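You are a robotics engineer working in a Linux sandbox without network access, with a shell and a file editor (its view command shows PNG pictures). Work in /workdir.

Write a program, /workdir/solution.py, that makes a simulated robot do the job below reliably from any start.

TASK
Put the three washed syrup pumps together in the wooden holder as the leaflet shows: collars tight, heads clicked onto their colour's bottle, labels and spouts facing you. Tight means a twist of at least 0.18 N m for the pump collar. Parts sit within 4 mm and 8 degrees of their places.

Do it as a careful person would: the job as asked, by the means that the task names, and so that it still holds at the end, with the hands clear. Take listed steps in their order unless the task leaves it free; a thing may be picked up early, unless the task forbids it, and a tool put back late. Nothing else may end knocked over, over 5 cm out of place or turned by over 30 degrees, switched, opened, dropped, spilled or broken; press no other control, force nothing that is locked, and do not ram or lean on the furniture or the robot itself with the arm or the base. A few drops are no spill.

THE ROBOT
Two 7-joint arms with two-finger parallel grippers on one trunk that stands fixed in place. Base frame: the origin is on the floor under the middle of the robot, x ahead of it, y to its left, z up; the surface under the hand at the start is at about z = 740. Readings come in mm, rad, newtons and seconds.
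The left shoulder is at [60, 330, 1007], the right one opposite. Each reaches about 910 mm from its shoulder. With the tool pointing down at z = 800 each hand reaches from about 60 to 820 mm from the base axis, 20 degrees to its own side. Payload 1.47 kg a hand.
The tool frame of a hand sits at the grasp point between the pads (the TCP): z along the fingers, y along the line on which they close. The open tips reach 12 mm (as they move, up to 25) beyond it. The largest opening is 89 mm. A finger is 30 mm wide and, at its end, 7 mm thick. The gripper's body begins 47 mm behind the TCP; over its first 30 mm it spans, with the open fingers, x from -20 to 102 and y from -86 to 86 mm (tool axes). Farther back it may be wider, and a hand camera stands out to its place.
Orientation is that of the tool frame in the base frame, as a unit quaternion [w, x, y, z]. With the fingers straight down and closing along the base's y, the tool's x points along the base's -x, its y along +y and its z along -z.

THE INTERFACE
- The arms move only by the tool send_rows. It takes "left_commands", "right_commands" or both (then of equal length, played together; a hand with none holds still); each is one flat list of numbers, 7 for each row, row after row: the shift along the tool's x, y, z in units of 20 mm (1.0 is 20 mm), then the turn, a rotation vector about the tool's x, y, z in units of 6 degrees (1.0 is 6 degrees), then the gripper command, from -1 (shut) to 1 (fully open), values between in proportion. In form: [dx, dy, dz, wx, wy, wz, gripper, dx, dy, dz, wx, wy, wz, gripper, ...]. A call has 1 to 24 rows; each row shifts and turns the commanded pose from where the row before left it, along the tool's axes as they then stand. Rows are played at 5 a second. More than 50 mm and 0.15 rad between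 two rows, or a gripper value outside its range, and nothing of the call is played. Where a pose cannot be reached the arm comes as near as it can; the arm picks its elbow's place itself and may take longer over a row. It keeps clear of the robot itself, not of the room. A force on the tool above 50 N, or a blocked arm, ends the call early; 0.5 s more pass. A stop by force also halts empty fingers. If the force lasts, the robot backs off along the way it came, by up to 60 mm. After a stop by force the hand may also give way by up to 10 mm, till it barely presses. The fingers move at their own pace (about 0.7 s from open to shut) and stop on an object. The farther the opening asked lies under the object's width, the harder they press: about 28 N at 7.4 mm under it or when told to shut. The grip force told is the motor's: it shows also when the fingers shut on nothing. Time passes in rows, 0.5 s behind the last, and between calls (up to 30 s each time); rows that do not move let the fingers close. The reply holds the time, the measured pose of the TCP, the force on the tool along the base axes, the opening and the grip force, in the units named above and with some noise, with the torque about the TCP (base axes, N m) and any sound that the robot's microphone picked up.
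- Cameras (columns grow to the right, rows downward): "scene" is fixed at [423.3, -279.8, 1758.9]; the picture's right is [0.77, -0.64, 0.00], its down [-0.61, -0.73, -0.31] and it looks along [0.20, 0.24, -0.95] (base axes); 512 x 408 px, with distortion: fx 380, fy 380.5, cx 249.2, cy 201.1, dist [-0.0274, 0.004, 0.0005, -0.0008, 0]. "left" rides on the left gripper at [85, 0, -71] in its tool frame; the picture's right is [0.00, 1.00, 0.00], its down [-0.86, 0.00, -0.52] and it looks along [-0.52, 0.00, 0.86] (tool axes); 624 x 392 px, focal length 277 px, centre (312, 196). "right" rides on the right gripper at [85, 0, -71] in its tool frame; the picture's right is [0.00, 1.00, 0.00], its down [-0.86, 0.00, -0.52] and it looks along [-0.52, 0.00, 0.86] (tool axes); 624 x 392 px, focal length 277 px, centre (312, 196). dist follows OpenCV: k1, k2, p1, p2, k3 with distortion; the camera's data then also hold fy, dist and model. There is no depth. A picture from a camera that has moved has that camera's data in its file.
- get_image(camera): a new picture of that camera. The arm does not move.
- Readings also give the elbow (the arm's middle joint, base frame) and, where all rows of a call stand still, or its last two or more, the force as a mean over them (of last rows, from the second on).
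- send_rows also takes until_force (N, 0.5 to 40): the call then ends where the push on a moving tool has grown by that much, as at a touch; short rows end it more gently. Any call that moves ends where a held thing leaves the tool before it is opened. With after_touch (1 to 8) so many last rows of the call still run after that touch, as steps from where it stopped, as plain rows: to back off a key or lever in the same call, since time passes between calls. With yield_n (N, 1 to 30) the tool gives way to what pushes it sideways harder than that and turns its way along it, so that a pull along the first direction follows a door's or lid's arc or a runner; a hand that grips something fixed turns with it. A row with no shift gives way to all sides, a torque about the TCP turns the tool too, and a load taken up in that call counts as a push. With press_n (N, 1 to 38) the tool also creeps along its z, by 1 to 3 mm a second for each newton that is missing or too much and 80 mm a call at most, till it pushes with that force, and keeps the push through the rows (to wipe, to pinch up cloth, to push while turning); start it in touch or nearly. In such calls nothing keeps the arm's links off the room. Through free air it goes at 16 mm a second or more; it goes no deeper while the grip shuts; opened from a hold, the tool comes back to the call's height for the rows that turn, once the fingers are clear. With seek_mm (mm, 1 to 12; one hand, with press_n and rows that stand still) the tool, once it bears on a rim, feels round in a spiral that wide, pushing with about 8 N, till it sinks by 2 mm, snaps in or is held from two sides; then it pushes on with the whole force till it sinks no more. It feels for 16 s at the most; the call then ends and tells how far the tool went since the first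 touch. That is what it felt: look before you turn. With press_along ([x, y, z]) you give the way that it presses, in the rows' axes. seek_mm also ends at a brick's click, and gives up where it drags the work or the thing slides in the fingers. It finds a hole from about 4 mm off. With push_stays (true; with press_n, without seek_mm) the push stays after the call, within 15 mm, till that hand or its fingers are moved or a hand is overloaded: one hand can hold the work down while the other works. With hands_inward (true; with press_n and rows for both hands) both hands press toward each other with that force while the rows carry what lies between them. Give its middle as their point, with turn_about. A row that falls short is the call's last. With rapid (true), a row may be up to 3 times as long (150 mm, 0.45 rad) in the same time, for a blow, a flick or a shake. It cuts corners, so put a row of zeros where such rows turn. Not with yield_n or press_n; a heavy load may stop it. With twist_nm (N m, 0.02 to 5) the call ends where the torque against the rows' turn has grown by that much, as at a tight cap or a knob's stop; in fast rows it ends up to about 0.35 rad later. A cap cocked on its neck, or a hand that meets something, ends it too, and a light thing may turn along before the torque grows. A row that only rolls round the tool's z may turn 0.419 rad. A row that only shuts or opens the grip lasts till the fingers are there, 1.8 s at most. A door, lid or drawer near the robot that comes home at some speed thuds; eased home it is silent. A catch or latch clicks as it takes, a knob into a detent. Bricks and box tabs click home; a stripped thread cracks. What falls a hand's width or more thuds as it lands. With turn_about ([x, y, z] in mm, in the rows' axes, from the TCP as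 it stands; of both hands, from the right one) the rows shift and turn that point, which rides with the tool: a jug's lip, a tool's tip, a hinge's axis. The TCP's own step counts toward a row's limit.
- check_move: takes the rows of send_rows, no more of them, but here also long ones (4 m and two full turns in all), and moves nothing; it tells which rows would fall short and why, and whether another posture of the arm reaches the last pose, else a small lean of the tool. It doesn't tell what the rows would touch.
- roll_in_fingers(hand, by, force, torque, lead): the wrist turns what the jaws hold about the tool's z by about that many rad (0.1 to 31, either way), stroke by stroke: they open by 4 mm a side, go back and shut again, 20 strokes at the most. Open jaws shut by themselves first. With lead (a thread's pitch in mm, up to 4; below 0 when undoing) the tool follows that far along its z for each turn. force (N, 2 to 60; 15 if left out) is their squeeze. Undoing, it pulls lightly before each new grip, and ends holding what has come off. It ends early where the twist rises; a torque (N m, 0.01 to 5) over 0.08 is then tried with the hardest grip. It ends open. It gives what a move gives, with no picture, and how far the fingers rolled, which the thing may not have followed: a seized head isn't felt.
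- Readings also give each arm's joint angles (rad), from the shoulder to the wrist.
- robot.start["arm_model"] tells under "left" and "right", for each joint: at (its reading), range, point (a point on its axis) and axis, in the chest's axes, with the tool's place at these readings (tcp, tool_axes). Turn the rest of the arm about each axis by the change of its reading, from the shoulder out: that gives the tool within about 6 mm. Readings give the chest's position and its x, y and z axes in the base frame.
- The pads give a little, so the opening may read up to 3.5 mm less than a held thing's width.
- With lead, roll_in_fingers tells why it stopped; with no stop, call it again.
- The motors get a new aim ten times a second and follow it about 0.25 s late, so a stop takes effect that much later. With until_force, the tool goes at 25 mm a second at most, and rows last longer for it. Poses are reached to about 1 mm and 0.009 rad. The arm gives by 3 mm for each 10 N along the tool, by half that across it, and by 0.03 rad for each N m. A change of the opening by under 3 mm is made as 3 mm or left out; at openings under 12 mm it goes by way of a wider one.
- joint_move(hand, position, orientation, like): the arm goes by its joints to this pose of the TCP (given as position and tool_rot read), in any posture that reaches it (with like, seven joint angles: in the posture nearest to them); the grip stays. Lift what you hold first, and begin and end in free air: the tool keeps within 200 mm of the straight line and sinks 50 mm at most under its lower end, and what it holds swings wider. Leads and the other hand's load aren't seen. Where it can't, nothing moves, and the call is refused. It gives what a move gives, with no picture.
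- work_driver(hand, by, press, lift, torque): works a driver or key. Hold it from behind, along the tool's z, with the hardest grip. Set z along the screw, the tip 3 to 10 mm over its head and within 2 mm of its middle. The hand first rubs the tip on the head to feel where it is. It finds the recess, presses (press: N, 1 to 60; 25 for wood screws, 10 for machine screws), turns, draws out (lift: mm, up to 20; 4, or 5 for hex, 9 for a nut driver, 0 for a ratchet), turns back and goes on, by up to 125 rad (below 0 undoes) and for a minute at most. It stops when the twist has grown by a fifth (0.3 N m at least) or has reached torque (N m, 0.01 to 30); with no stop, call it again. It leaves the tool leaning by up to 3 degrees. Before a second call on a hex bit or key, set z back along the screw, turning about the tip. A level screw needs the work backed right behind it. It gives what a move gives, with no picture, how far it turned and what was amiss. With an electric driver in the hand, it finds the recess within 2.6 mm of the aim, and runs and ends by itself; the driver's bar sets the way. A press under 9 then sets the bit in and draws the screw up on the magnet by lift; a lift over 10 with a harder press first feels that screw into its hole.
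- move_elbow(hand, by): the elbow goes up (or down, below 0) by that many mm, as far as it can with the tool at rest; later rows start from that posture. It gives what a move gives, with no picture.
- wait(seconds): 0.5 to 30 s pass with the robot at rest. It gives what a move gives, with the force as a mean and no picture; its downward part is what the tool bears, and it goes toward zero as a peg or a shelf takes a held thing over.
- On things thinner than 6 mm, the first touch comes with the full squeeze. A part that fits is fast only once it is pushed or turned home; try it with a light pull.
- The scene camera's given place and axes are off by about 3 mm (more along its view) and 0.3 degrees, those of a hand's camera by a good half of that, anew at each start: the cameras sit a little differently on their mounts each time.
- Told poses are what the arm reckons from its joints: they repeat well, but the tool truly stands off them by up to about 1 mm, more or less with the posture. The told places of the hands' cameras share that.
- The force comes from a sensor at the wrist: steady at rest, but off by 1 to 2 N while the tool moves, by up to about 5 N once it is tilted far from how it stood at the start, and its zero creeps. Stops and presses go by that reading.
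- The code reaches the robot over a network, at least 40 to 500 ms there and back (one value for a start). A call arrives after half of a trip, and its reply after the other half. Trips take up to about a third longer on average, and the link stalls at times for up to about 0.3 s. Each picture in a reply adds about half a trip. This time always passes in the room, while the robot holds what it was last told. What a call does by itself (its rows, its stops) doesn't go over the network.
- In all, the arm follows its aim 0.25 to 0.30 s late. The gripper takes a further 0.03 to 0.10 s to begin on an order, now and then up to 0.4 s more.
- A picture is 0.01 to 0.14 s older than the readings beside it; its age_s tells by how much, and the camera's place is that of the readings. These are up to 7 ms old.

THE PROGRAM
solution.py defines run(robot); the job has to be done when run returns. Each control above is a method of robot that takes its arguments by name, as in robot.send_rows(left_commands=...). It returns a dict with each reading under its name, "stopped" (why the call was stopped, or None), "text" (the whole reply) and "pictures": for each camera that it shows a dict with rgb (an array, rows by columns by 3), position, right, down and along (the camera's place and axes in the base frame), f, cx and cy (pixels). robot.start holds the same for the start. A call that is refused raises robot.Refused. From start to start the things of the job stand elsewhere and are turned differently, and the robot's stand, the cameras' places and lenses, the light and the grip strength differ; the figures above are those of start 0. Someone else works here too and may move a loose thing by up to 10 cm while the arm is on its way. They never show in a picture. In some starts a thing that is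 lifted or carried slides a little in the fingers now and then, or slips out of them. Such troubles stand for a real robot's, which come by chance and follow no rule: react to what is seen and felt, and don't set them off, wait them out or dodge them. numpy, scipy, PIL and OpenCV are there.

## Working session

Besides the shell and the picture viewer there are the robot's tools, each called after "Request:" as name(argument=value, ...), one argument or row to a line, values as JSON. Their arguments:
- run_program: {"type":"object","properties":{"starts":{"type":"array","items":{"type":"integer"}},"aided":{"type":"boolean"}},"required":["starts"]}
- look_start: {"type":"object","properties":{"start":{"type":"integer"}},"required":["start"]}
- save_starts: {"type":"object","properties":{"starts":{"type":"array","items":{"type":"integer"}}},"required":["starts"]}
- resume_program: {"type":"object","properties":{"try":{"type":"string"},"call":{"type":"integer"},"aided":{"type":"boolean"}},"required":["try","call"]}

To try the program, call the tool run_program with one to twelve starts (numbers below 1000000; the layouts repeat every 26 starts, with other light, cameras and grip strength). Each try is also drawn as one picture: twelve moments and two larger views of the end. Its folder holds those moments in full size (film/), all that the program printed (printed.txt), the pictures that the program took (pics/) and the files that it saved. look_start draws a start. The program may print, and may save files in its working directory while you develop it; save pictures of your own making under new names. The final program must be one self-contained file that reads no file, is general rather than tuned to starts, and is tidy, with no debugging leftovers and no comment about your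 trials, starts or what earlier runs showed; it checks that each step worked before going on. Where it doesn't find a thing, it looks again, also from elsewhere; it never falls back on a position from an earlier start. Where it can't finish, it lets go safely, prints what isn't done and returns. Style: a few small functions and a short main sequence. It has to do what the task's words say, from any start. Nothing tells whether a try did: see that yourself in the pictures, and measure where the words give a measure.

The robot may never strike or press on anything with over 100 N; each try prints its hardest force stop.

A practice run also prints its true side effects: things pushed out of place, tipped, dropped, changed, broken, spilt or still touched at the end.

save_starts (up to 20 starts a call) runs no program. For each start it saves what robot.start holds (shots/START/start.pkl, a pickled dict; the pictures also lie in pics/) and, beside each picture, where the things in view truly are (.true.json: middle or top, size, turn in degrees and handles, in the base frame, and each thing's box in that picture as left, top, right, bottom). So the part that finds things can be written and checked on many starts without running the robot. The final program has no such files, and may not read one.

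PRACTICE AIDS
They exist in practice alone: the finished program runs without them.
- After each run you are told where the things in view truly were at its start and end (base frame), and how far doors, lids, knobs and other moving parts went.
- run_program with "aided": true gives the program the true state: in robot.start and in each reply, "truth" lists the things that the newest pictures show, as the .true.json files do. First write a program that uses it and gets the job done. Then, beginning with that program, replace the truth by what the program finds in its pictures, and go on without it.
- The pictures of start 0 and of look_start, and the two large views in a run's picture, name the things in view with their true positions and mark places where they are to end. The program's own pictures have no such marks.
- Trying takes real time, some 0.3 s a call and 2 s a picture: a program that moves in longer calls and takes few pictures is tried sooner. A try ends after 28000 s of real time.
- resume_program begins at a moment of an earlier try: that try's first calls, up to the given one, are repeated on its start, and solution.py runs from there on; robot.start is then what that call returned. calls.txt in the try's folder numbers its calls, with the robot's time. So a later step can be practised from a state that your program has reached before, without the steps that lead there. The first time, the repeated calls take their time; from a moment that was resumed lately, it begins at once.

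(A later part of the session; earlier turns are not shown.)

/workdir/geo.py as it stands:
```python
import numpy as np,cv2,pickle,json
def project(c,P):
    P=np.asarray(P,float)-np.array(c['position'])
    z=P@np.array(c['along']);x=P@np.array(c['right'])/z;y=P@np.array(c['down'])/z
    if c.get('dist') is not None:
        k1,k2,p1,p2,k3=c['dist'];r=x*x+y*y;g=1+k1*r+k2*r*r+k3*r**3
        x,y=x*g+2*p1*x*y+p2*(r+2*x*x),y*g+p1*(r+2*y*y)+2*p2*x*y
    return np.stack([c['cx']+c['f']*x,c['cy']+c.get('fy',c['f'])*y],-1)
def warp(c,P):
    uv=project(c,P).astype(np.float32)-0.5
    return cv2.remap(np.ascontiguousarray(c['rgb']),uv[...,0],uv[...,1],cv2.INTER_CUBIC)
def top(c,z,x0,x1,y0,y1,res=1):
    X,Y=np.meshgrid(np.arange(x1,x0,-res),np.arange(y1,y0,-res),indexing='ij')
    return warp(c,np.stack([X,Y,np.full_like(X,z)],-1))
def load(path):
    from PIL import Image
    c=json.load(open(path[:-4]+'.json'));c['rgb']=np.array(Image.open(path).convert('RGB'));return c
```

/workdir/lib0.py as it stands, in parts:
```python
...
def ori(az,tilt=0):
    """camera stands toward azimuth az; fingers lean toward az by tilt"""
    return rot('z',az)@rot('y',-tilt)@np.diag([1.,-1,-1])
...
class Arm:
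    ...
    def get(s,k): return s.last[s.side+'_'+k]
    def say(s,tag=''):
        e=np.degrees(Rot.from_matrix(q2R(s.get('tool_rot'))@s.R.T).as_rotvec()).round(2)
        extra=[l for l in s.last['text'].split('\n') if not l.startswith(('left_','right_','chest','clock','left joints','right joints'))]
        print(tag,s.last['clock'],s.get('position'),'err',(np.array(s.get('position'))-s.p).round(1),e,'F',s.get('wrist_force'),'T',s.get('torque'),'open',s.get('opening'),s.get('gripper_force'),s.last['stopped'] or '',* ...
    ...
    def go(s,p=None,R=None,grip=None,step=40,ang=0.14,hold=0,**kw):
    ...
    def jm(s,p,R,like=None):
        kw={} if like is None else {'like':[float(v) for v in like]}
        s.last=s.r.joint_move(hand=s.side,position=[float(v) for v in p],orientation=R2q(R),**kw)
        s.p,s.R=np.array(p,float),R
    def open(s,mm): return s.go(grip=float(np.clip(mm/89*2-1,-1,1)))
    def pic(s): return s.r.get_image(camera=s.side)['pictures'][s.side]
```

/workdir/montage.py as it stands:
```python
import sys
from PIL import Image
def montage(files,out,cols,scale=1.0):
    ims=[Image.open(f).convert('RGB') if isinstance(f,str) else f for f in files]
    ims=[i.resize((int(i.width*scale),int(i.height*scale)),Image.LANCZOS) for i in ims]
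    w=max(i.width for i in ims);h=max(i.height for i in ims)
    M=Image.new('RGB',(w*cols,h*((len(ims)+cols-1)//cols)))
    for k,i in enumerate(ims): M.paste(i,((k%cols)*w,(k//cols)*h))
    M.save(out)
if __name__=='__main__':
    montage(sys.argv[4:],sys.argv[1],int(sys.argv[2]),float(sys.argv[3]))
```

Request:
run_program(
  starts=[0],
)

```text
start 0: the program ran to its end; ended at 69 s after 42 calls; force stops 0; side effects: none; picture: runs/006_start0/film.png
truly, at the start (base frame, mm): vanilla pump bottle middle [654.0, -138.0, 803.0], turned 105.0 degrees; pump barrel middle [668.0, -249.0, 816.0], turned -54.0 degrees; pump piston middle [438.0, -284.0, 776.0], turned -96.0 degrees; cherry pump bottle middle [629.0, 150.0, 803.0], turned -42.0 degrees; pump barrel middle [698.0, -290.0, 816.0], turned -54.0 degrees; pump piston middle [432.0, -334.0, 776.0], turned -96.0 degrees; mint pump bottle middle [689.0, 259.0, 803.0], turned -112.0 degrees; pump barrel middle [727.0, -330.0, 816.0], turned -54.0 degrees; pump piston middle [427.0, -384.0, 776.0], turned -96.0 degrees; pump collar middle [689.0, 44.0, 753.0], turned 91.0 degrees; yellow pump head middle [706.0, -42.0, 752.0], turned -115.0 degrees; pump collar middle [464.0, -106.0, 753.0], turned 165.0 degrees; red pump head middle [510.0, 346.0, 752.0], turned -153.0 degrees; pump collar middle [620.0, 302.0, 753.0], turned -83.0 degrees; green pump head middle [749.0, 104.0, 752.0], turned 159.0 degrees; peg board middle [530.0, 180.0, 756.0], turned -90.0 degrees
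truly, at the end (base frame, mm): vanilla pump bottle middle [654.0, -138.0, 803.0], turned 105.0 degrees; pump barrel middle [668.0, -249.0, 816.0], turned -54.0 degrees; pump piston middle [438.0, -284.0, 776.0], turned -96.0 degrees; cherry pump bottle middle [629.0, 150.0, 803.0], turned -42.0 degrees; pump barrel middle [698.0, -290.0, 816.0], turned -54.0 degrees; pump piston middle [432.0, -334.0, 776.0], turned -96.0 degrees; mint pump bottle middle [689.0, 259.0, 803.0], turned -112.0 degrees; pump barrel middle [727.0, -330.0, 816.0], turned -54.0 degrees; pump piston middle [427.0, -384.0, 776.0], turned -96.0 degrees; pump collar middle [689.0, 44.0, 753.0], turned 91.0 degrees; yellow pump head middle [706.0, -42.0, 752.0], turned -115.0 degrees; pump collar middle [464.0, -106.0, 753.0], turned 165.0 degrees; red pump head middle [510.0, 346.0, 752.0], turned -153.0 degrees; pump collar middle [620.0, 302.0, 753.0], turned -83.0 degrees; green pump head middle [749.0, 104.0, 752.0], turned 159.0 degrees; peg board middle [530.0, 180.0, 756.0], turned -90.0 degrees

  hold 18.6 [431.7, -333.4, 879.7] err [-0.3  0.6 -0.3] [-0.   -0.16  0.  ] F [0.0, -0.1, -0.1] T [0.01, -0.01, 0.0] open 88.8 0.0 
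go 20.9 [431.6, -333.7, 879.5] err [-0.4  0.3 -0.5] [ 0.   -0.11 -0.34] F [0.1, 0.0, -0.3] T [0.0, 0.02, 0.0] open 88.8 0.1 
[-0.216, -0.206, 0.204, 2.527, 0.056, 0.817, -0.049]
  hold 22.4 [431.6, -333.8, 879.4] err [-0.4  0.2 -0.6] [ 0.    0.   -0.23] F [0.0, 0.0, -0.2] T [0.01, 0.0, -0.01] open 88.8 0.1 
go 24.5 [431.5, -333.7, 879.5] err [-0.5  0.3 -0.5] [ 0.03 -0.02 -0.11] F [0.1, -0.1, -0.4] T [0.0, -0.02, 0.02] open 88.8 0.1 
[-0.061, -0.428, 0.117, 2.971, 0.251, 0.075, -0.187]
  hold 26.0 [431.7, -334.0, 879.4] err [-0.3  0.  -0.6] [ 0.03 -0.02 -0.11] F [0.0, -0.2, -0.3] T [0.03, -0.02, 0.02] open 88.8 0.1 
go 28.9 [463.6, -105.8, 809.7] err [-0.4  0.2 -0.3] [0.   0.34 0.  ] F [0.0, 0.0, -0.3] T [0.01, 0.0, 0.0] open 88.8 0.0 
[-0.169, 0.29, 0.679, 2.253, -0.284, 0.684, 0.712]
  hold 30.4 [463.5, -105.8, 809.8] err [-0.5  0.2 -0.2] [ 0.    0.23 -0.11] F [0.0, -0.1, -0.3] T [0.01, -0.01, 0.0] open 88.8 0.1 
go 32.6 [464.0, -105.6, 810.2] err [0.  0.4 0.2] [-0.2  -0.11  0.  ] F [-0.2, 0.0, -0.3] T [0.01, -0.03, 0.01] open 88.8 0.0 
[-0.363, 0.351, 0.88, 2.248, -0.426, 0.71, -0.23]
  hold 34.1 [464.0, -105.4, 810.0] err [0.  0.6 0. ] [-0.2  -0.11  0.  ] F [-0.1, 0.0, -0.2] T [0.0, -0.01, 0.0] open 88.8 0.0 
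 40.4 [667.7, -248.6, 908.8] err [-0.3  0.4 -1.2] [-0.02  0.13  0.23] F [0.1, -0.2, -0.3] T [0.02, -0.01, 0.01] open 88.8 0.1 
 43.8 [653.8, -137.5, 899.3] err [-0.2  0.5 -0.7] [-0.17  0.31 -0.25] F [0.1, 0.0, -0.2] T [0.0, 0.0, -0.01] open 88.8 0.2 
jm 52.0 [449.9, 249.7, 1000.0] err [-0.1 -0.3  0. ] [-0.23  0.11  0.  ] F [-0.3, 0.1, -0.1] T [-0.02, -0.04, 0.0] open 88.8 0.0 
[0.185, -0.26, 0.016, 2.215, 0.009, 1.187, 0.197]
go 54.0 [499.9, 340.4, 810.2] err [-0.1  0.4  0.2] [-0.23  0.11 -0.11] F [-0.2, -0.3, 0.4] T [0.04, -0.05, 0.0] open 88.8 0.1 
[0.075, 0.164, -0.099, 2.344, 0.033, 0.635, -0.051]
go 57.8 [500.0, 340.2, 810.3] err [0.  0.2 0.3] [ 0.11  0.25 -0.04] F [-0.4, -0.1, 0.2] T [0.0, -0.04, -0.02] open 88.8 0.1 
[0.106, 0.201, 0.0, 2.3, -0.522, 0.752, -1.061]
go 63.7 [499.6, 340.1, 810.2] err [-0.4  0.1  0.2] [-0.2   0.16 -0.03] F [0.1, 0.1, -0.1] T [-0.01, 0.01, 0.0] open 88.8 0.2 
[0.073, 0.215, -0.23, 2.283, 0.572, 0.794, 0.983]
go 67.6 [529.4, 179.4, 899.5] err [-0.6 -0.6 -0.5] [ 0.11  0.   -0.46] F [-0.1, -0.1, -0.1] T [0.02, 0.0, 0.0] open 88.8 0.1 
[0.309, 0.152, 0.003, 2.059, -0.003, 0.932, 0.305]
```

```bash
cd /workdir; python3 - <<'E'
from PIL import Image
import glob,json
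from montage import montage
fs=[f for f in sorted(glob.glob('runs/006_start0/pics/*.png')) if '000_' not in f and 'scene' not in f]
print(fs)
montage(fs[:12],'v/a.png',3,1)
for a,b in ((0,26),(22,48),(22,74),(22,100),(25,51),(9,35),(11,37)):
    A=json.load(open(f'shots/{a}/pics/000_scene.true.json'))['things'];B=json.load(open(f'shots/{b}/pics/000_scene.true.json'))['things']
    ka={(t['name'],tuple(t['centre']),t['yaw'],t['tilt']) for t in A};kb={(t['name'],tuple(t['centre']),t['yaw'],t['tilt']) for t in B}
    print(a,b,ka-kb,kb-ka)
E
```

```text
['runs/006_start0/pics/006_right.png', 'runs/006_start0/pics/010_right.png', 'runs/006_start0/pics/014_right.png', 'runs/006_start0/pics/018_right.png', 'runs/006_start0/pics/021_right.png', 'runs/006_start0/pics/025_right.png', 'runs/006_start0/pics/029_right.png', 'runs/006_start0/pics/034_right.png', 'runs/006_start0/pics/037_right.png', 'runs/006_start0/pics/044_left.png', 'runs/006_start0/pics/047_left.png', 'runs/006_start0/pics/050_left.png', 'runs/006_start0/pics/052_left.png']
0 26 {('pump barrel', (698.0, -290.0, 816.0), -54.0, 0), ('pump barrel', (727.0, -330.0, 816.0), -54.0, 0), ('cherry pump bottle', (629.0, 150.0, 803.0), -42.0, 0), ('mint pump bottle', (689.0, 259.0, 803.0), -112.0, 0), ('pump collar', (689.0, 44.0, 753.0), 91.0, 0)} {('cherry pump bottle', (629.0, 150.0, 803.0), -43.0, 0), ('mint pump bottle', (689.0, 258.0, 803.0), -112.0, 0), ('pump collar', (689.0, 43.0, 753.0), 91.0, 0), ('pump barrel', (697.0, -290.0, 816.0), -54.0, 0), ('pump barrel', (727.0, -331.0, 816.0), -54.0, 0)}
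22 48 {('drying stand', (665.0, -410.0, 805.0), -66.0, 0)} {('peg board', (472.0, -8.0, 756.0), -100.0, 0)}
22 74 {('drying stand', (665.0, -410.0, 805.0), -66.0, 0)} {('piston holder', (455.0, -442.0, 752.0), -62.0, 0)}
22 100 {('drying stand', (665.0, -410.0, 805.0), -66.0, 0)} {('peg board', (472.0, -8.0, 756.0), -100.0, 0)}
25 51 {('vanilla pump bottle', (883.0, 0.0, 803.0), 90.0, 0), ('pump barrel', (705.0, -479.0, 816.0), -65.0, 0), ('pump barrel', (664.0, -388.0, 816.0), -65.0, 0), ('pump barrel', (684.0, -433.0, 816.0), -65.0, 0), ('cherry pump bottle', (701.0, -182.0, 803.0), 30.0, 0)} {('vanilla pump bottle', (883.0, -1.0, 803.0), 90.0, 0), ('pump barrel', (664.0, -388.0, 816.0), -66.0, 0), ('cherry pump bottle', (701.0, -183.0, 803.0), 30.0, 0), ('pump barrel', (684.0, -433.0, 816.0), -66.0, 0), ('pump barrel', (705.0, -479.0, 816.0), -66.0, 0)}
9 35 set() set()
11 37 set() set()
```

View /workdir/v/a.png

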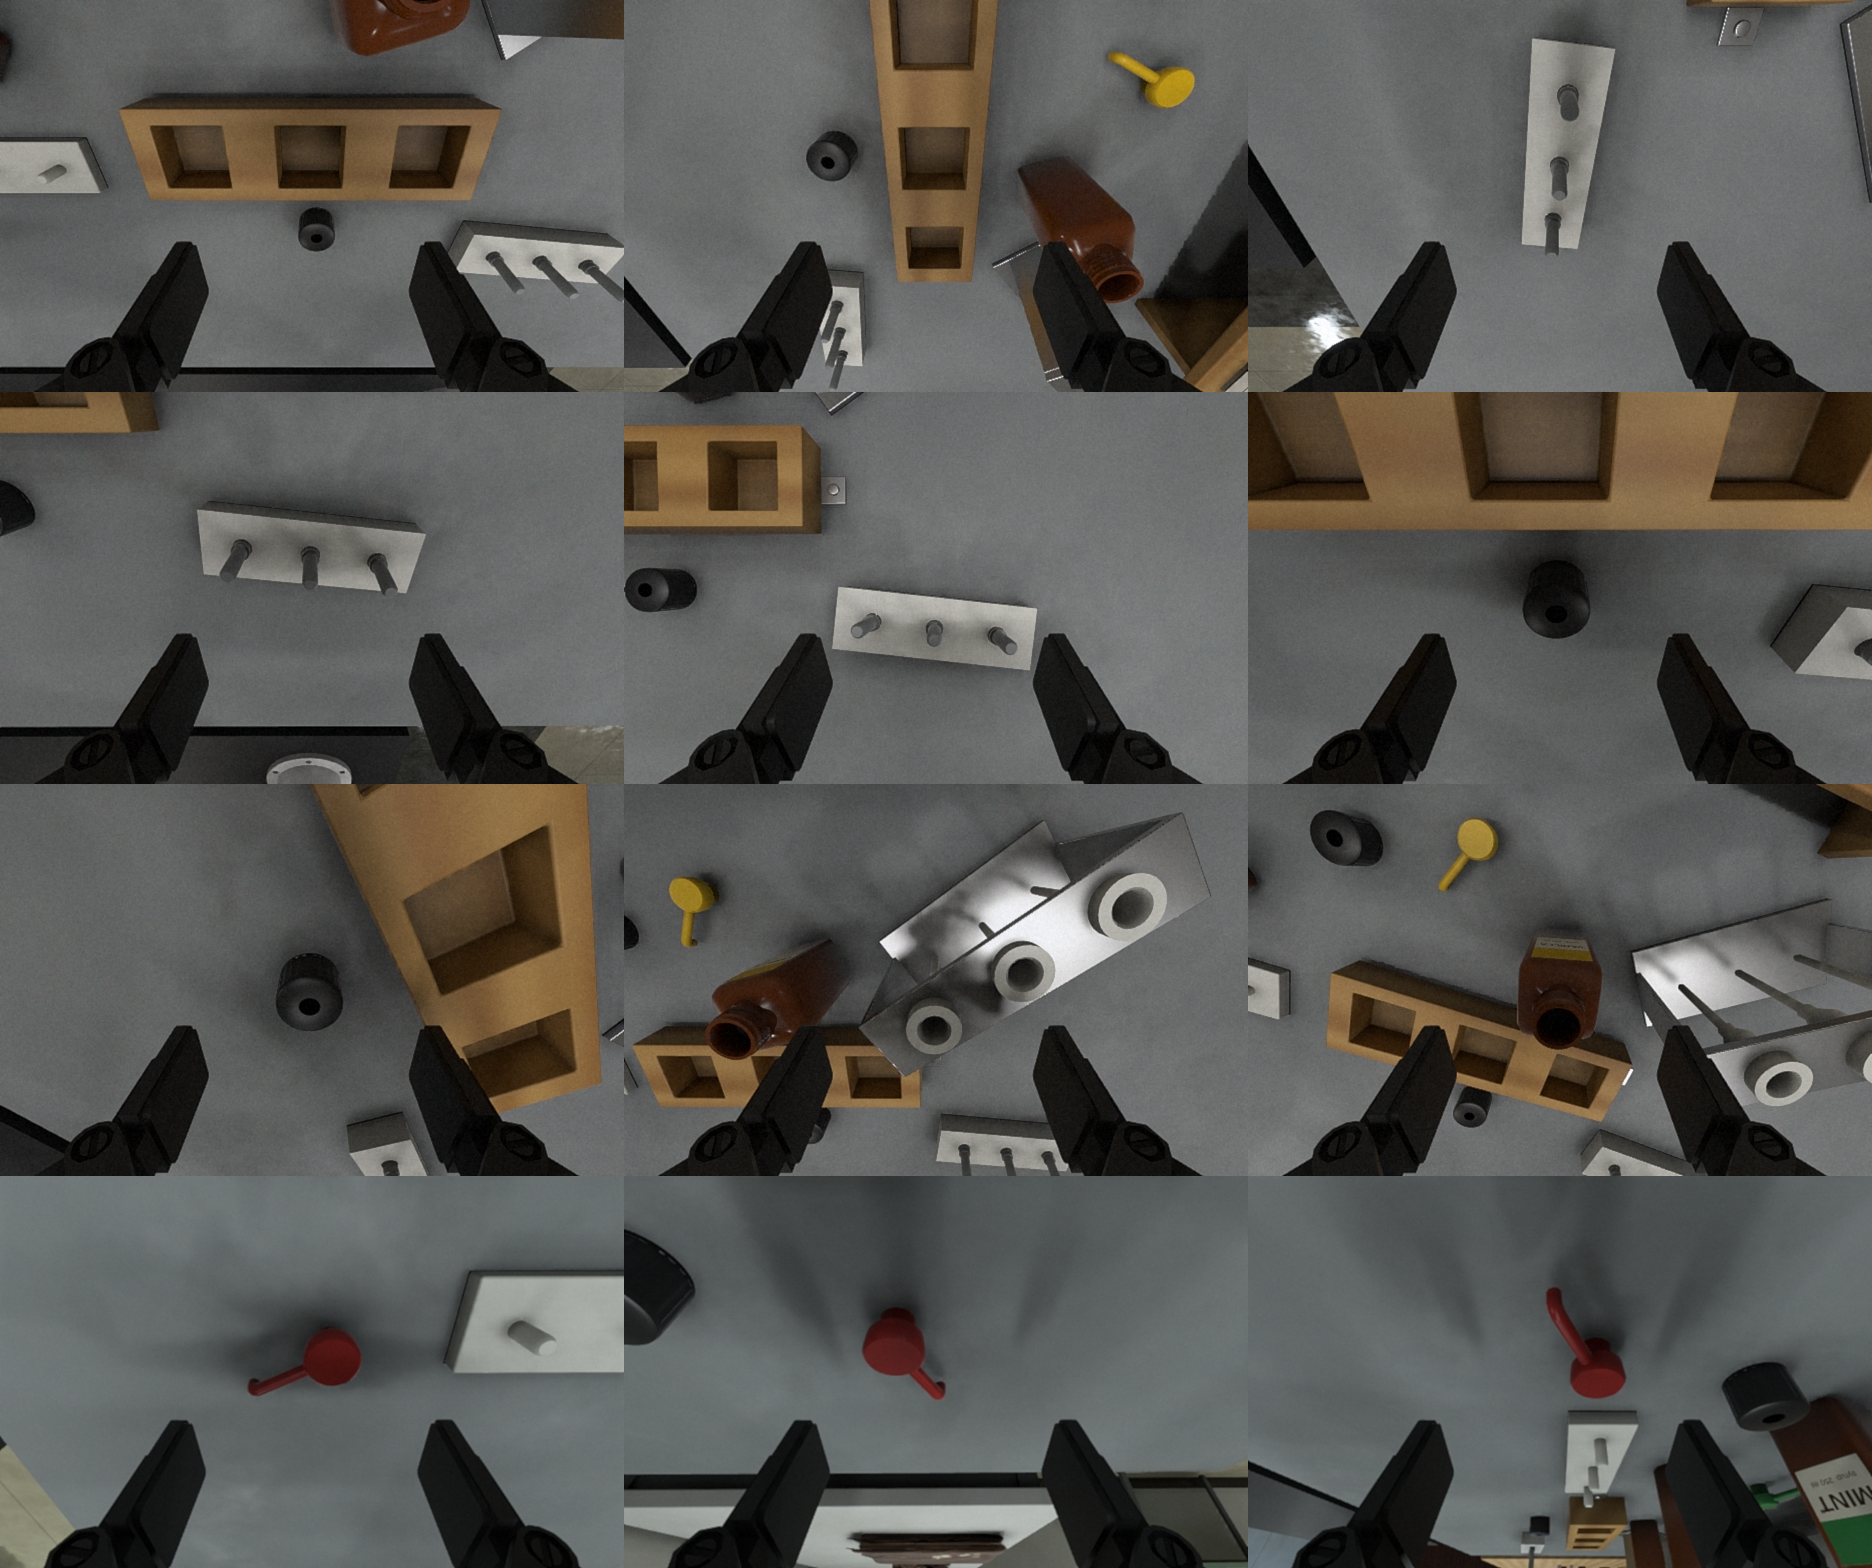

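```bash
cd /workdir; cat > solution.py <<'E'
import sys,os
sys.path.insert(0,'/workdir')
from lib0 import *
def run(robot):
    a=Arm(robot,'right');l=Arm(robot,'left')
    a.jm([450,-200,1020],ori(0),[0.3,0,0,1.8,0,1.3,0])
    R=ori(90,-59);l.jm(np.array([450,130,960])-R@[85,0,-71],R,[0.3,0,0,1.8,0,1.3,1.5]);l.say('L');print(l.get('joint angles'))
    def item(p,az,op,z,show):
        a.go([p[0],p[1],1020],ori(az));a.open(op);a.go([p[0],p[1],z+30]);a.pic();a.go([p[0],p[1],z],step=15);a.say('at');a.open(0);a.say('grip');a.pic()
        a.go([p[0],p[1],z+20],step=10);a.go([p[0],p[1],1030]);a.pic()
        a.go([450,0,1030],ori(0))
        for zz in show:
            a.go([450,0,zz]);a.say('show');l.pic()
        a.go([450,0,1030])
        a.go([p[0],p[1],1030],ori(az));a.go([p[0],p[1],z+30],step=20);a.go([p[0],p[1],z],until_force=6);a.say('back');a.open(op);a.go([p[0],p[1],1020])
    item([668,-249],36,45,896.5,[1030])
    item([438,-284],0,35,815,[1000])
    item([464,-106],90,56,772,[990,1060])
    item([654,-138],15,50,875,[1030,990])
    # head: bounding-box middle is 18 mm from the axis
    y=np.radians(-115);d=np.array([np.sin(y),-np.cos(y)]);print(d)
    item(np.array([706,-42])-18*d,-25,50,772,[990,1060])
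E
```

```text
(no output)
```

Request:
run_program(
  starts=[0],
)

```text
start 0: the program ran to its end; ended at 165 s after 103 calls; force stops 0; side effects: none; picture: runs/007_start0/film.png
truly, at the start (base frame, mm): vanilla pump bottle middle [654.0, -138.0, 803.0], turned 105.0 degrees; pump barrel middle [668.0, -249.0, 816.0], turned -54.0 degrees; pump piston middle [438.0, -284.0, 776.0], turned -96.0 degrees; cherry pump bottle middle [629.0, 150.0, 803.0], turned -42.0 degrees; pump barrel middle [698.0, -290.0, 816.0], turned -54.0 degrees; pump piston middle [432.0, -334.0, 776.0], turned -96.0 degrees; mint pump bottle middle [689.0, 259.0, 803.0], turned -112.0 degrees; pump barrel middle [727.0, -330.0, 816.0], turned -54.0 degrees; pump piston middle [427.0, -384.0, 776.0], turned -96.0 degrees; pump collar middle [689.0, 44.0, 753.0], turned 91.0 degrees; yellow pump head middle [706.0, -42.0, 752.0], turned -115.0 degrees; pump collar middle [464.0, -106.0, 753.0], turned 165.0 degrees; red pump head middle [510.0, 346.0, 752.0], turned -153.0 degrees; pump collar middle [620.0, 302.0, 753.0], turned -83.0 degrees; green pump head middle [749.0, 104.0, 752.0], turned 159.0 degrees; peg board middle [530.0, 180.0, 756.0], turned -90.0 degrees
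truly, at the end (base frame, mm): vanilla pump bottle middle [622.0, -181.0, 803.0], turned 26.0 degrees; pump barrel middle [668.0, -249.0, 816.0], turned -54.0 degrees; pump piston middle [438.0, -285.0, 776.0], turned -97.0 degrees; cherry pump bottle middle [629.0, 150.0, 803.0], turned -42.0 degrees; pump barrel middle [698.0, -290.0, 816.0], turned -54.0 degrees; pump piston middle [432.0, -334.0, 776.0], turned -96.0 degrees; mint pump bottle middle [689.0, 259.0, 803.0], turned -112.0 degrees; pump barrel middle [727.0, -330.0, 816.0], turned -54.0 degrees; pump piston middle [427.0, -384.0, 776.0], turned -96.0 degrees; pump collar middle [689.0, 44.0, 753.0], turned 91.0 degrees; yellow pump head middle [706.0, -42.0, 752.0], turned -115.0 degrees; pump collar middle [464.0, -106.0, 753.0], turned 165.0 degrees; red pump head middle [510.0, 346.0, 752.0], turned -153.0 degrees; pump collar middle [620.0, 302.0, 753.0], turned -83.0 degrees; green pump head middle [749.0, 104.0, 752.0], turned 159.0 degrees; leaflet middle [919.0, -100.0, 973.0], turned -90.0 degrees
0.] [0. 0. 0.] F [0.0, -0.1, -0.1] T [0.02, -0.01, 0.0] open 27.2 27.6 
at 45.8 [438.4, -284.3, 815.0] err [ 0.4 -0.3  0. ] [-0.11  0.11  0.34] F [-0.1, 0.1, -0.3] T [-0.01, -0.02, 0.0] open 35.1 0.0 
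grip 47.3 [438.0, -284.4, 815.2] err [ 0.  -0.4  0.2] [-0.11  0.    0.34] F [0.1, -0.1, -0.1] T [0.01, 0.0, 0.01] open 9.9 27.9 
show 55.0 [449.2, 0.6, 1000.0] err [-0.8  0.6  0. ] [0.   0.   0.34] F [0.0, -0.1, -0.6] T [0.02, 0.01, 0.01] open 9.9 27.6 
back 64.0 [437.8, -285.0, 815.2] err [0. 0. 0.] [0. 0. 0.] F [0.0, 0.0, -0.2] T [0.01, -0.01, 0.01] open 9.9 27.1 
at 76.0 [465.1, -106.1, 771.7] err [ 1.1 -0.1 -0.3] [-0.   -0.16 -0.16] F [0.3, 0.0, -0.2] T [0.0, 0.03, 0.01] open 55.6 0.0 
grip 77.3 [464.8, -105.7, 771.2] err [ 0.8  0.3 -0.8] [-0.   -0.16 -0.16] F [0.0, 0.0, 0.0] T [0.01, 0.01, 0.0] open 34.9 27.8 
show 86.0 [452.3, 0.5, 994.5] err [2.3 0.5 4.5] [ 1.15 -0.46 -0.11] F [-2.0, -3.1, 6.9] T [0.61, -0.13, 0.08] open 34.9 27.9 
show 87.9 [450.6, -0.3, 1059.5] err [ 0.6 -0.3 -0.5] [-0.11  0.   -0.11] F [0.0, 0.0, -0.3] T [0.0, 0.0, 0.0] open 34.9 28.2 
back 98.1 [464.6, -106.1, 771.4] err [0. 0. 0.] [0. 0. 0.] F [0.0, 0.1, -0.2] T [-0.01, -0.01, 0.01] open 34.9 27.3 
at 109.3 [655.0, -138.1, 875.0] err [ 1.  -0.1  0. ] [-0.03  0.23 -0.07] F [0.0, 0.1, -0.2] T [-0.01, -0.02, 0.0] open 50.0 0.1 
grip 111.1 [654.6, -137.8, 875.2] err [0.6 0.2 0.2] [-0.04  0.34 -0.07] F [0.1, 0.2, 0.1] T [-0.01, -0.01, 0.01] open 28.0 28.3 
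show 118.3 [451.3, 0.5, 1030.1] err [1.3 0.5 0.1] [ 0.11  0.34 -0.23] F [0.0, 0.2, -0.6] T [-0.02, 0.0, 0.0] open 28.0 27.9 
show 119.9 [452.4, 0.7, 995.0] err [2.4 0.7 5. ] [ 1.15 -0.23 -0.11] F [-1.1, -2.6, 5.5] T [0.55, -0.07, 0.07] open 28.0 27.6 
back 128.2 [654.6, -137.7, 875.3] err [0. 0. 0.] [0. 0. 0.] F [-0.1, 0.3, -0.2] T [-0.03, -0.02, 0.0] open 28.0 28.1 
[-0.90630779  0.42261826]
at 138.2 [689.0, -91.6, 771.4] err [-33.3 -42.   -0.6] [-0.02 -0.11 18.81] F [0.2, 0.2, 0.0] T [-0.04, 0.02, 0.0] open 50.0 0.1 
grip 139.6 [689.2, -91.6, 771.4] err [-33.1 -42.   -0.6] [-0.05 -0.22 18.81] F [0.1, 0.2, -0.2] T [-0.02, 0.01, 0.0] open 0.0 22.4 
show 148.2 [413.9, -133.6, 980.5] err [ -36.1 -133.6   -9.5] [ 0.   -0.35 19.  ] F [0.1, 0.2, -0.7] T [-0.03, 0.01, 0.0] open 0.0 22.9 
show 149.9 [413.2, -134.1, 1051.1] err [ -36.8 -134.1   -8.9] [ 0.   -0.58 19.  ] F [-0.2, 0.0, -0.4] T [-0.01, -0.02, -0.01] open 0.0 22.5 
back 161.0 [689.0, -91.8, 764.9] err [0. 0. 0.] [0. 0. 0.] F [-0.1, 0.0, 0.1] T [0.01, -0.02, 0.01] open 0.0 22.2
```

```bash
cd /workdir; head -12 runs/007_start0/printed.txt; python3 - <<'E'
from PIL import Image
import glob,json
from montage import montage
fs=[f for f in sorted(glob.glob('runs/007_start0/pics/*left.png')) if '000_' not in f]
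print(fs)
montage([Image.open(f).crop((190,0,440,392)) for f in fs[:6]],'v/a.png',3,2.4)
fs=[f for f in sorted(glob.glob('runs/007_start0/pics/*right.png')) if '000_' not in f]
print(fs)
montage([Image.open(f).crop((160,60,464,392)) for f in fs[:12]],'v/b.png',6,1)
E
```

```text
L 9.6 [450.0, 26.0, 996.0] err [ 0.   0.6 -0.3] [-0.26 -0.11 -0.03] F [0.0, 0.1, -0.4] T [-0.06, 0.0, 0.0] open 88.8 0.1 
[1.379, -0.19, -0.993, 2.344, 1.178, 0.862, 1.126]
at 16.8 [668.2, -249.3, 896.3] err [ 0.2 -0.3 -0.2] [ 0.07  0.14 -0.11] F [0.1, -0.1, -0.2] T [0.01, 0.01, 0.0] open 45.2 0.0 
grip 18.2 [668.1, -249.5, 896.1] err [ 0.1 -0.5 -0.4] [ 0.07  0.14 -0.11] F [0.0, -0.1, -0.1] T [0.02, 0.0, 0.0] open 27.2 27.9 
show 25.7 [449.7, 0.2, 1030.0] err [-0.3  0.2  0. ] [0.11 0.11 0.11] F [-0.1, -0.1, -0.4] T [0.02, -0.03, -0.01] open 27.2 27.6 
back 34.1 [668.1, -248.9, 896.4] err [0. 0. 0.] [0. 0. 0.] F [0.0, -0.1, -0.1] T [0.02, -0.01, 0.0] open 27.2 27.6 
at 45.8 [438.4, -284.3, 815.0] err [ 0.4 -0.3  0. ] [-0.11  0.11  0.34] F [-0.1, 0.1, -0.3] T [-0.01, -0.02, 0.0] open 35.1 0.0 
grip 47.3 [438.0, -284.4, 815.2] err [ 0.  -0.4  0.2] [-0.11  0.    0.34] F [0.1, -0.1, -0.1] T [0.01, 0.0, 0.01] open 9.9 27.9 
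show 55.0 [449.2, 0.6, 1000.0] err [-0.8  0.6  0. ] [0.   0.   0.34] F [0.0, -0.1, -0.6] T [0.02, 0.01, 0.01] open 9.9 27.6 
back 64.0 [437.8, -285.0, 815.2] err [0. 0. 0.] [0. 0. 0.] F [0.0, 0.0, -0.2] T [0.01, -0.01, 0.01] open 9.9 27.1 
at 76.0 [465.1, -106.1, 771.7] err [ 1.1 -0.1 -0.3] [-0.   -0.16 -0.16] F [0.3, 0.0, -0.2] T [0.0, 0.03, 0.01] open 55.6 0.0 
grip 77.3 [464.8, -105.7, 771.2] err [ 0.8  0.3 -0.8] [-0.   -0.16 -0.16] F [0.0, 0.0, 0.0] T [0.01, 0.01, 0.0] open 34.9 27.8 
['runs/007_start0/pics/018_left.png', 'runs/007_start0/pics/042_left.png', 'runs/007_start0/pics/066_left.png', 'runs/007_start0/pics/069_left.png', 'runs/007_start0/pics/093_left.png', 'runs/007_start0/pics/095_left.png', 'runs/007_start0/pics/118_left.png', 'runs/007_start0/pics/120_left.png']
['runs/007_start0/pics/008_right.png', 'runs/007_start0/pics/011_right.png', 'runs/007_start0/pics/015_right.png', 'runs/007_start0/pics/031_right.png', 'runs/007_start0/pics/035_right.png', 'runs/007_start0/pics/039_right.png', 'runs/007_start0/pics/056_right.png', 'runs/007_start0/pics/059_right.png', 'runs/007_start0/pics/063_right.png', 'runs/007_start0/pics/082_right.png', 'runs/007_start0/pics/086_right.png', 'runs/007_start0/pics/089_right.png', 'runs/007_start0/pics/107_right.png', 'runs/007_start0/pics/111_right.png', 'runs/007_start0/pics/114_right.png']
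```

View /workdir/v/a.png

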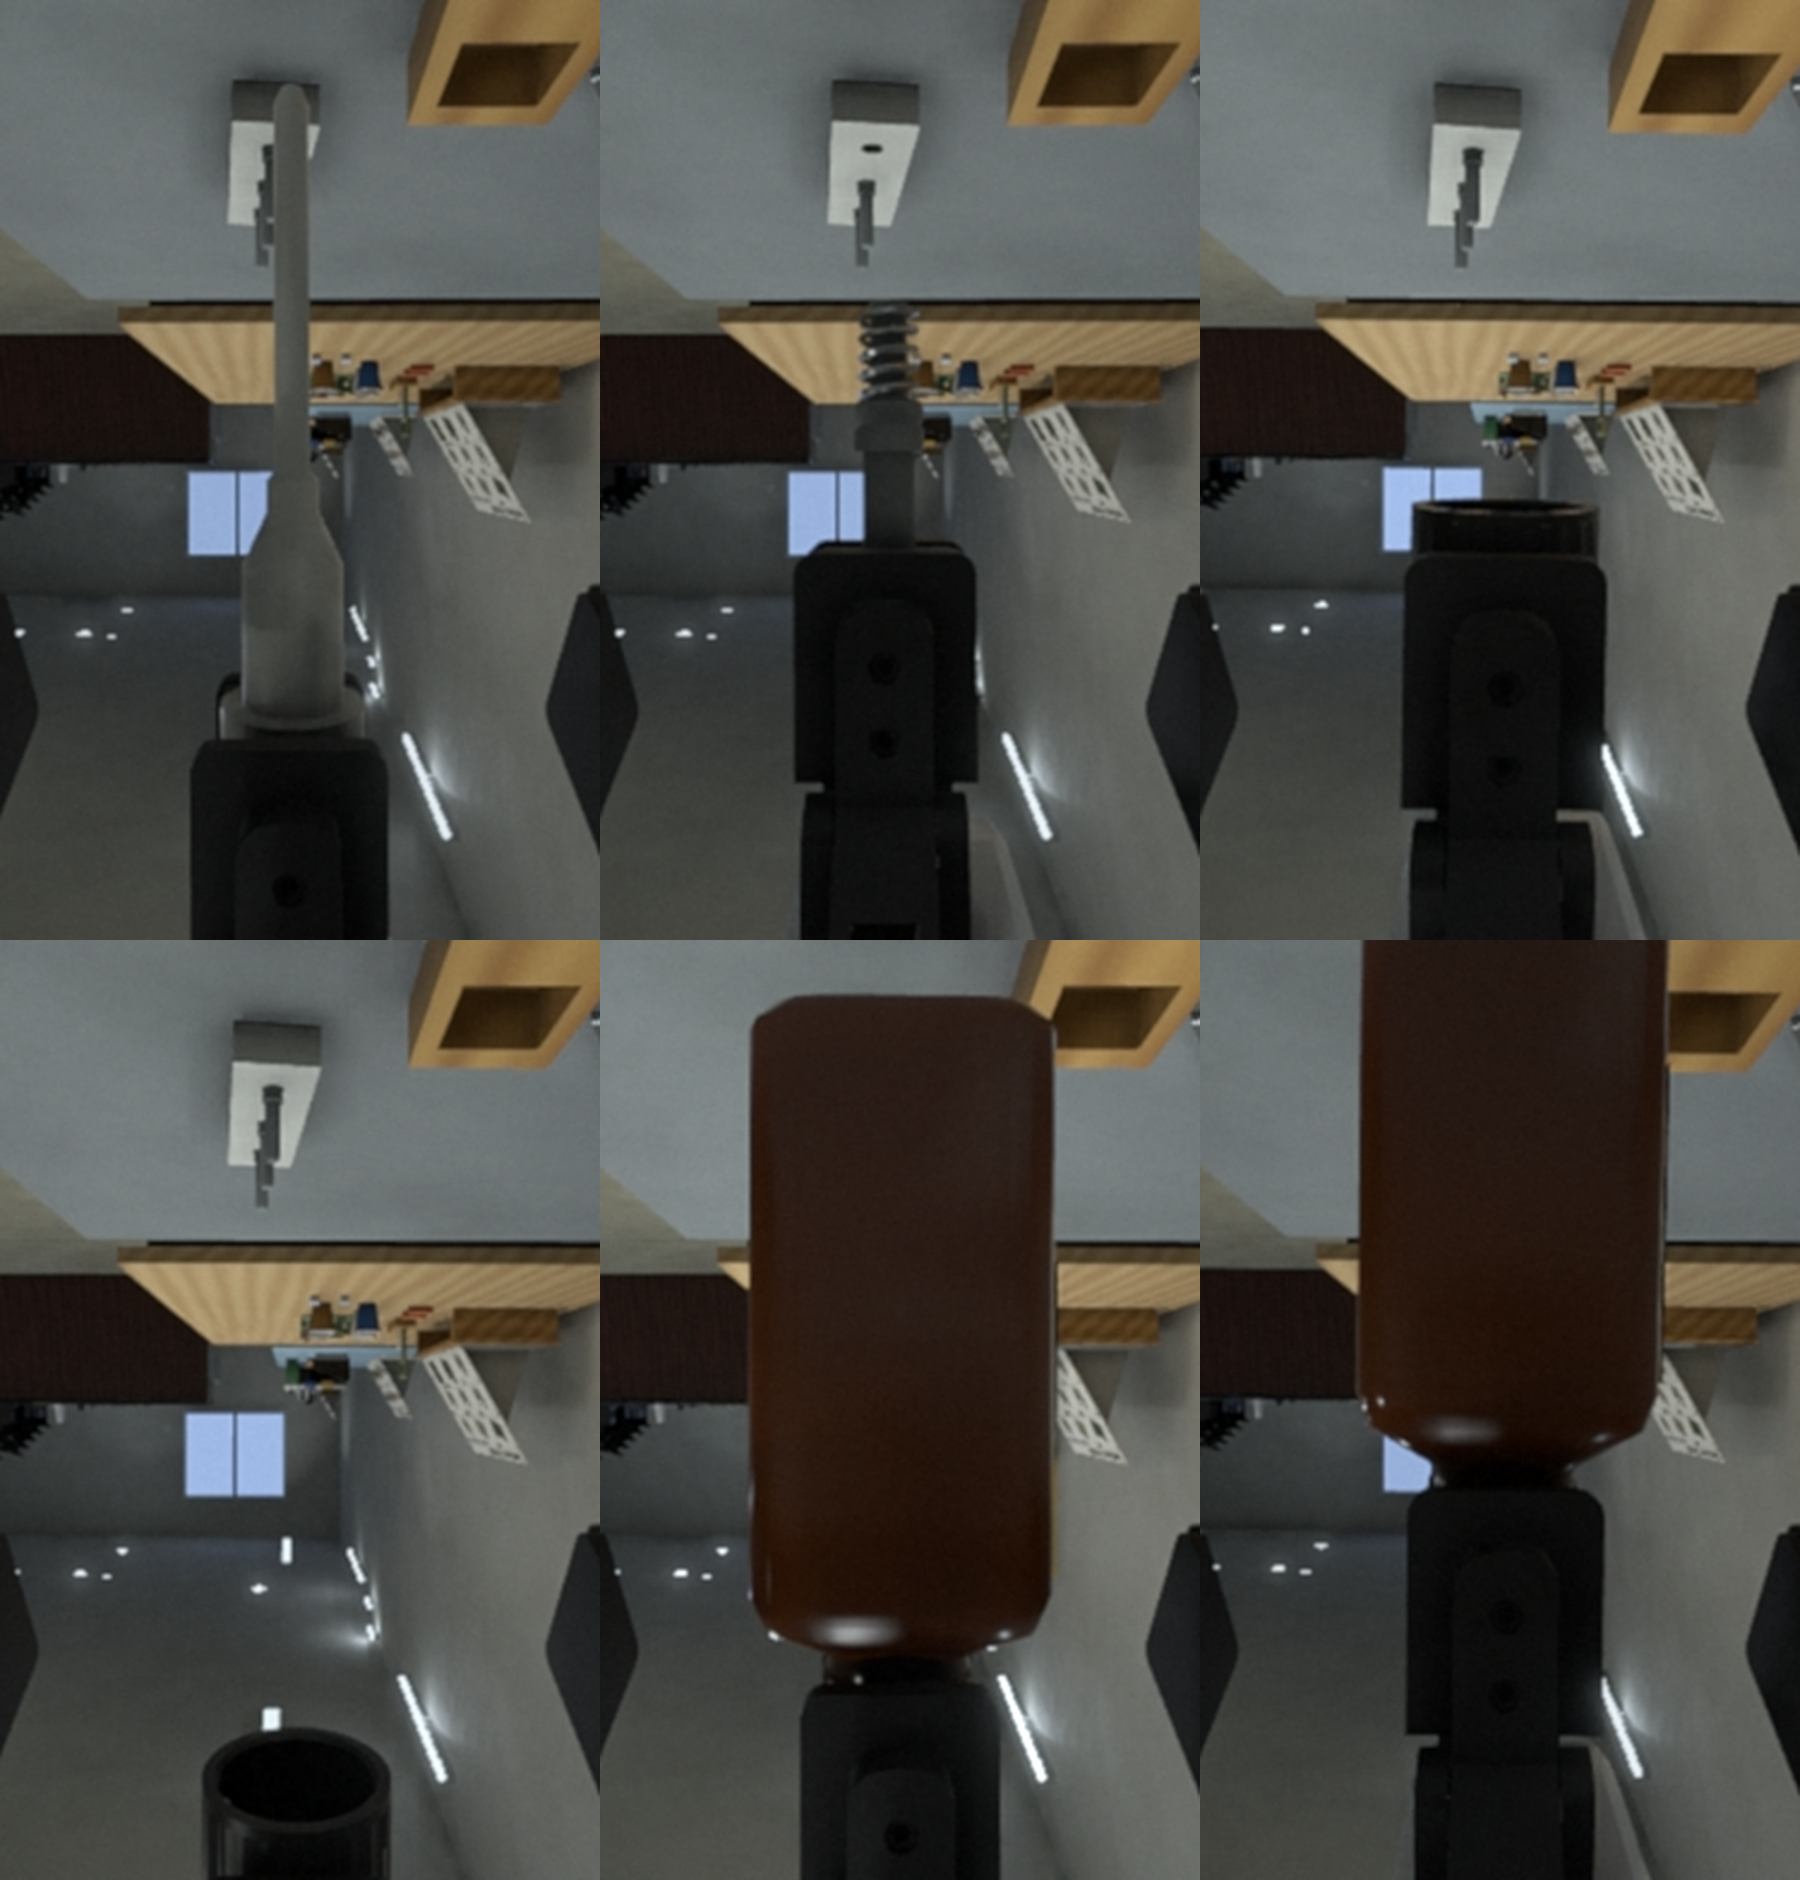

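View /workdir/v/b.png

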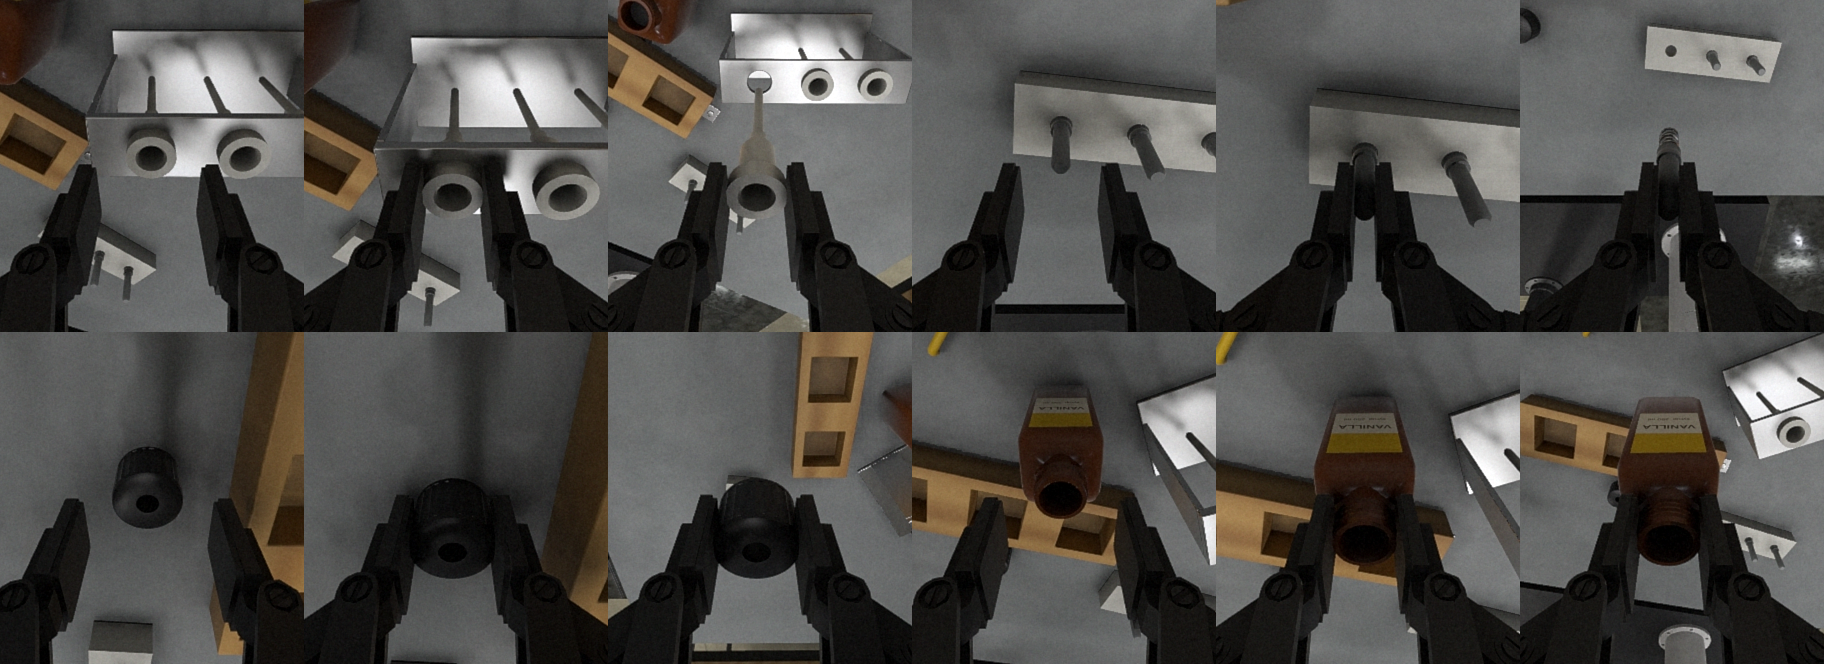

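```bash
cd /workdir; python3 - <<'E'
from geo import *
from PIL import Image,ImageDraw
from montage import montage
A=load('runs/006_start0/pics/006_right.png');B=load('runs/006_start0/pics/010_right.png');C=load('runs/006_start0/pics/021_right.png');D=load('shots/0/pics/000_right.png')
def g(c,z): return top(c,z,500,600,-260,60,0.25).astype(float)
for z in range(764,790,2):
    a,b,d=g(A,z),g(B,z),g(D,z)
    f=lambda x:(x[...,0]-x[...,2])
    print(z,np.corrcoef(f(a)[50:350,300:1100].ravel(),f(b)[50:350,300:1100].ravel())[0,1].round(3),np.corrcoef(f(a).ravel(),f(d).ravel())[0,1].round(3))
ims=[]
for c in (A,B,D):
    im=Image.fromarray(g(c,776).astype(np.uint8));dr=ImageDraw.Draw(im)
    for y in (-10,-100,-190):
        dr.rectangle([(60-y-26)*4,(600-550-26)*4,(60-y+26)*4,(600-550+26)*4],outline=(0,255,255))
    dr.rectangle([(60+100-135)*4,(50-38)*4,(60+100+135)*4,(50+38)*4],outline=(0,255,255))
    ims.append(im)
montage(ims,'v/a.png',1)
E
```

```text
764 0.689 0.559
766 0.746 0.655
768 0.801 0.735
770 0.85 0.799
772 0.885 0.848
774 0.896 0.876
776 0.862 0.863
778 0.783 0.804
780 0.687 0.717
782 0.587 0.624
784 0.491 0.532
786 0.402 0.449
788 0.321 0.384
```

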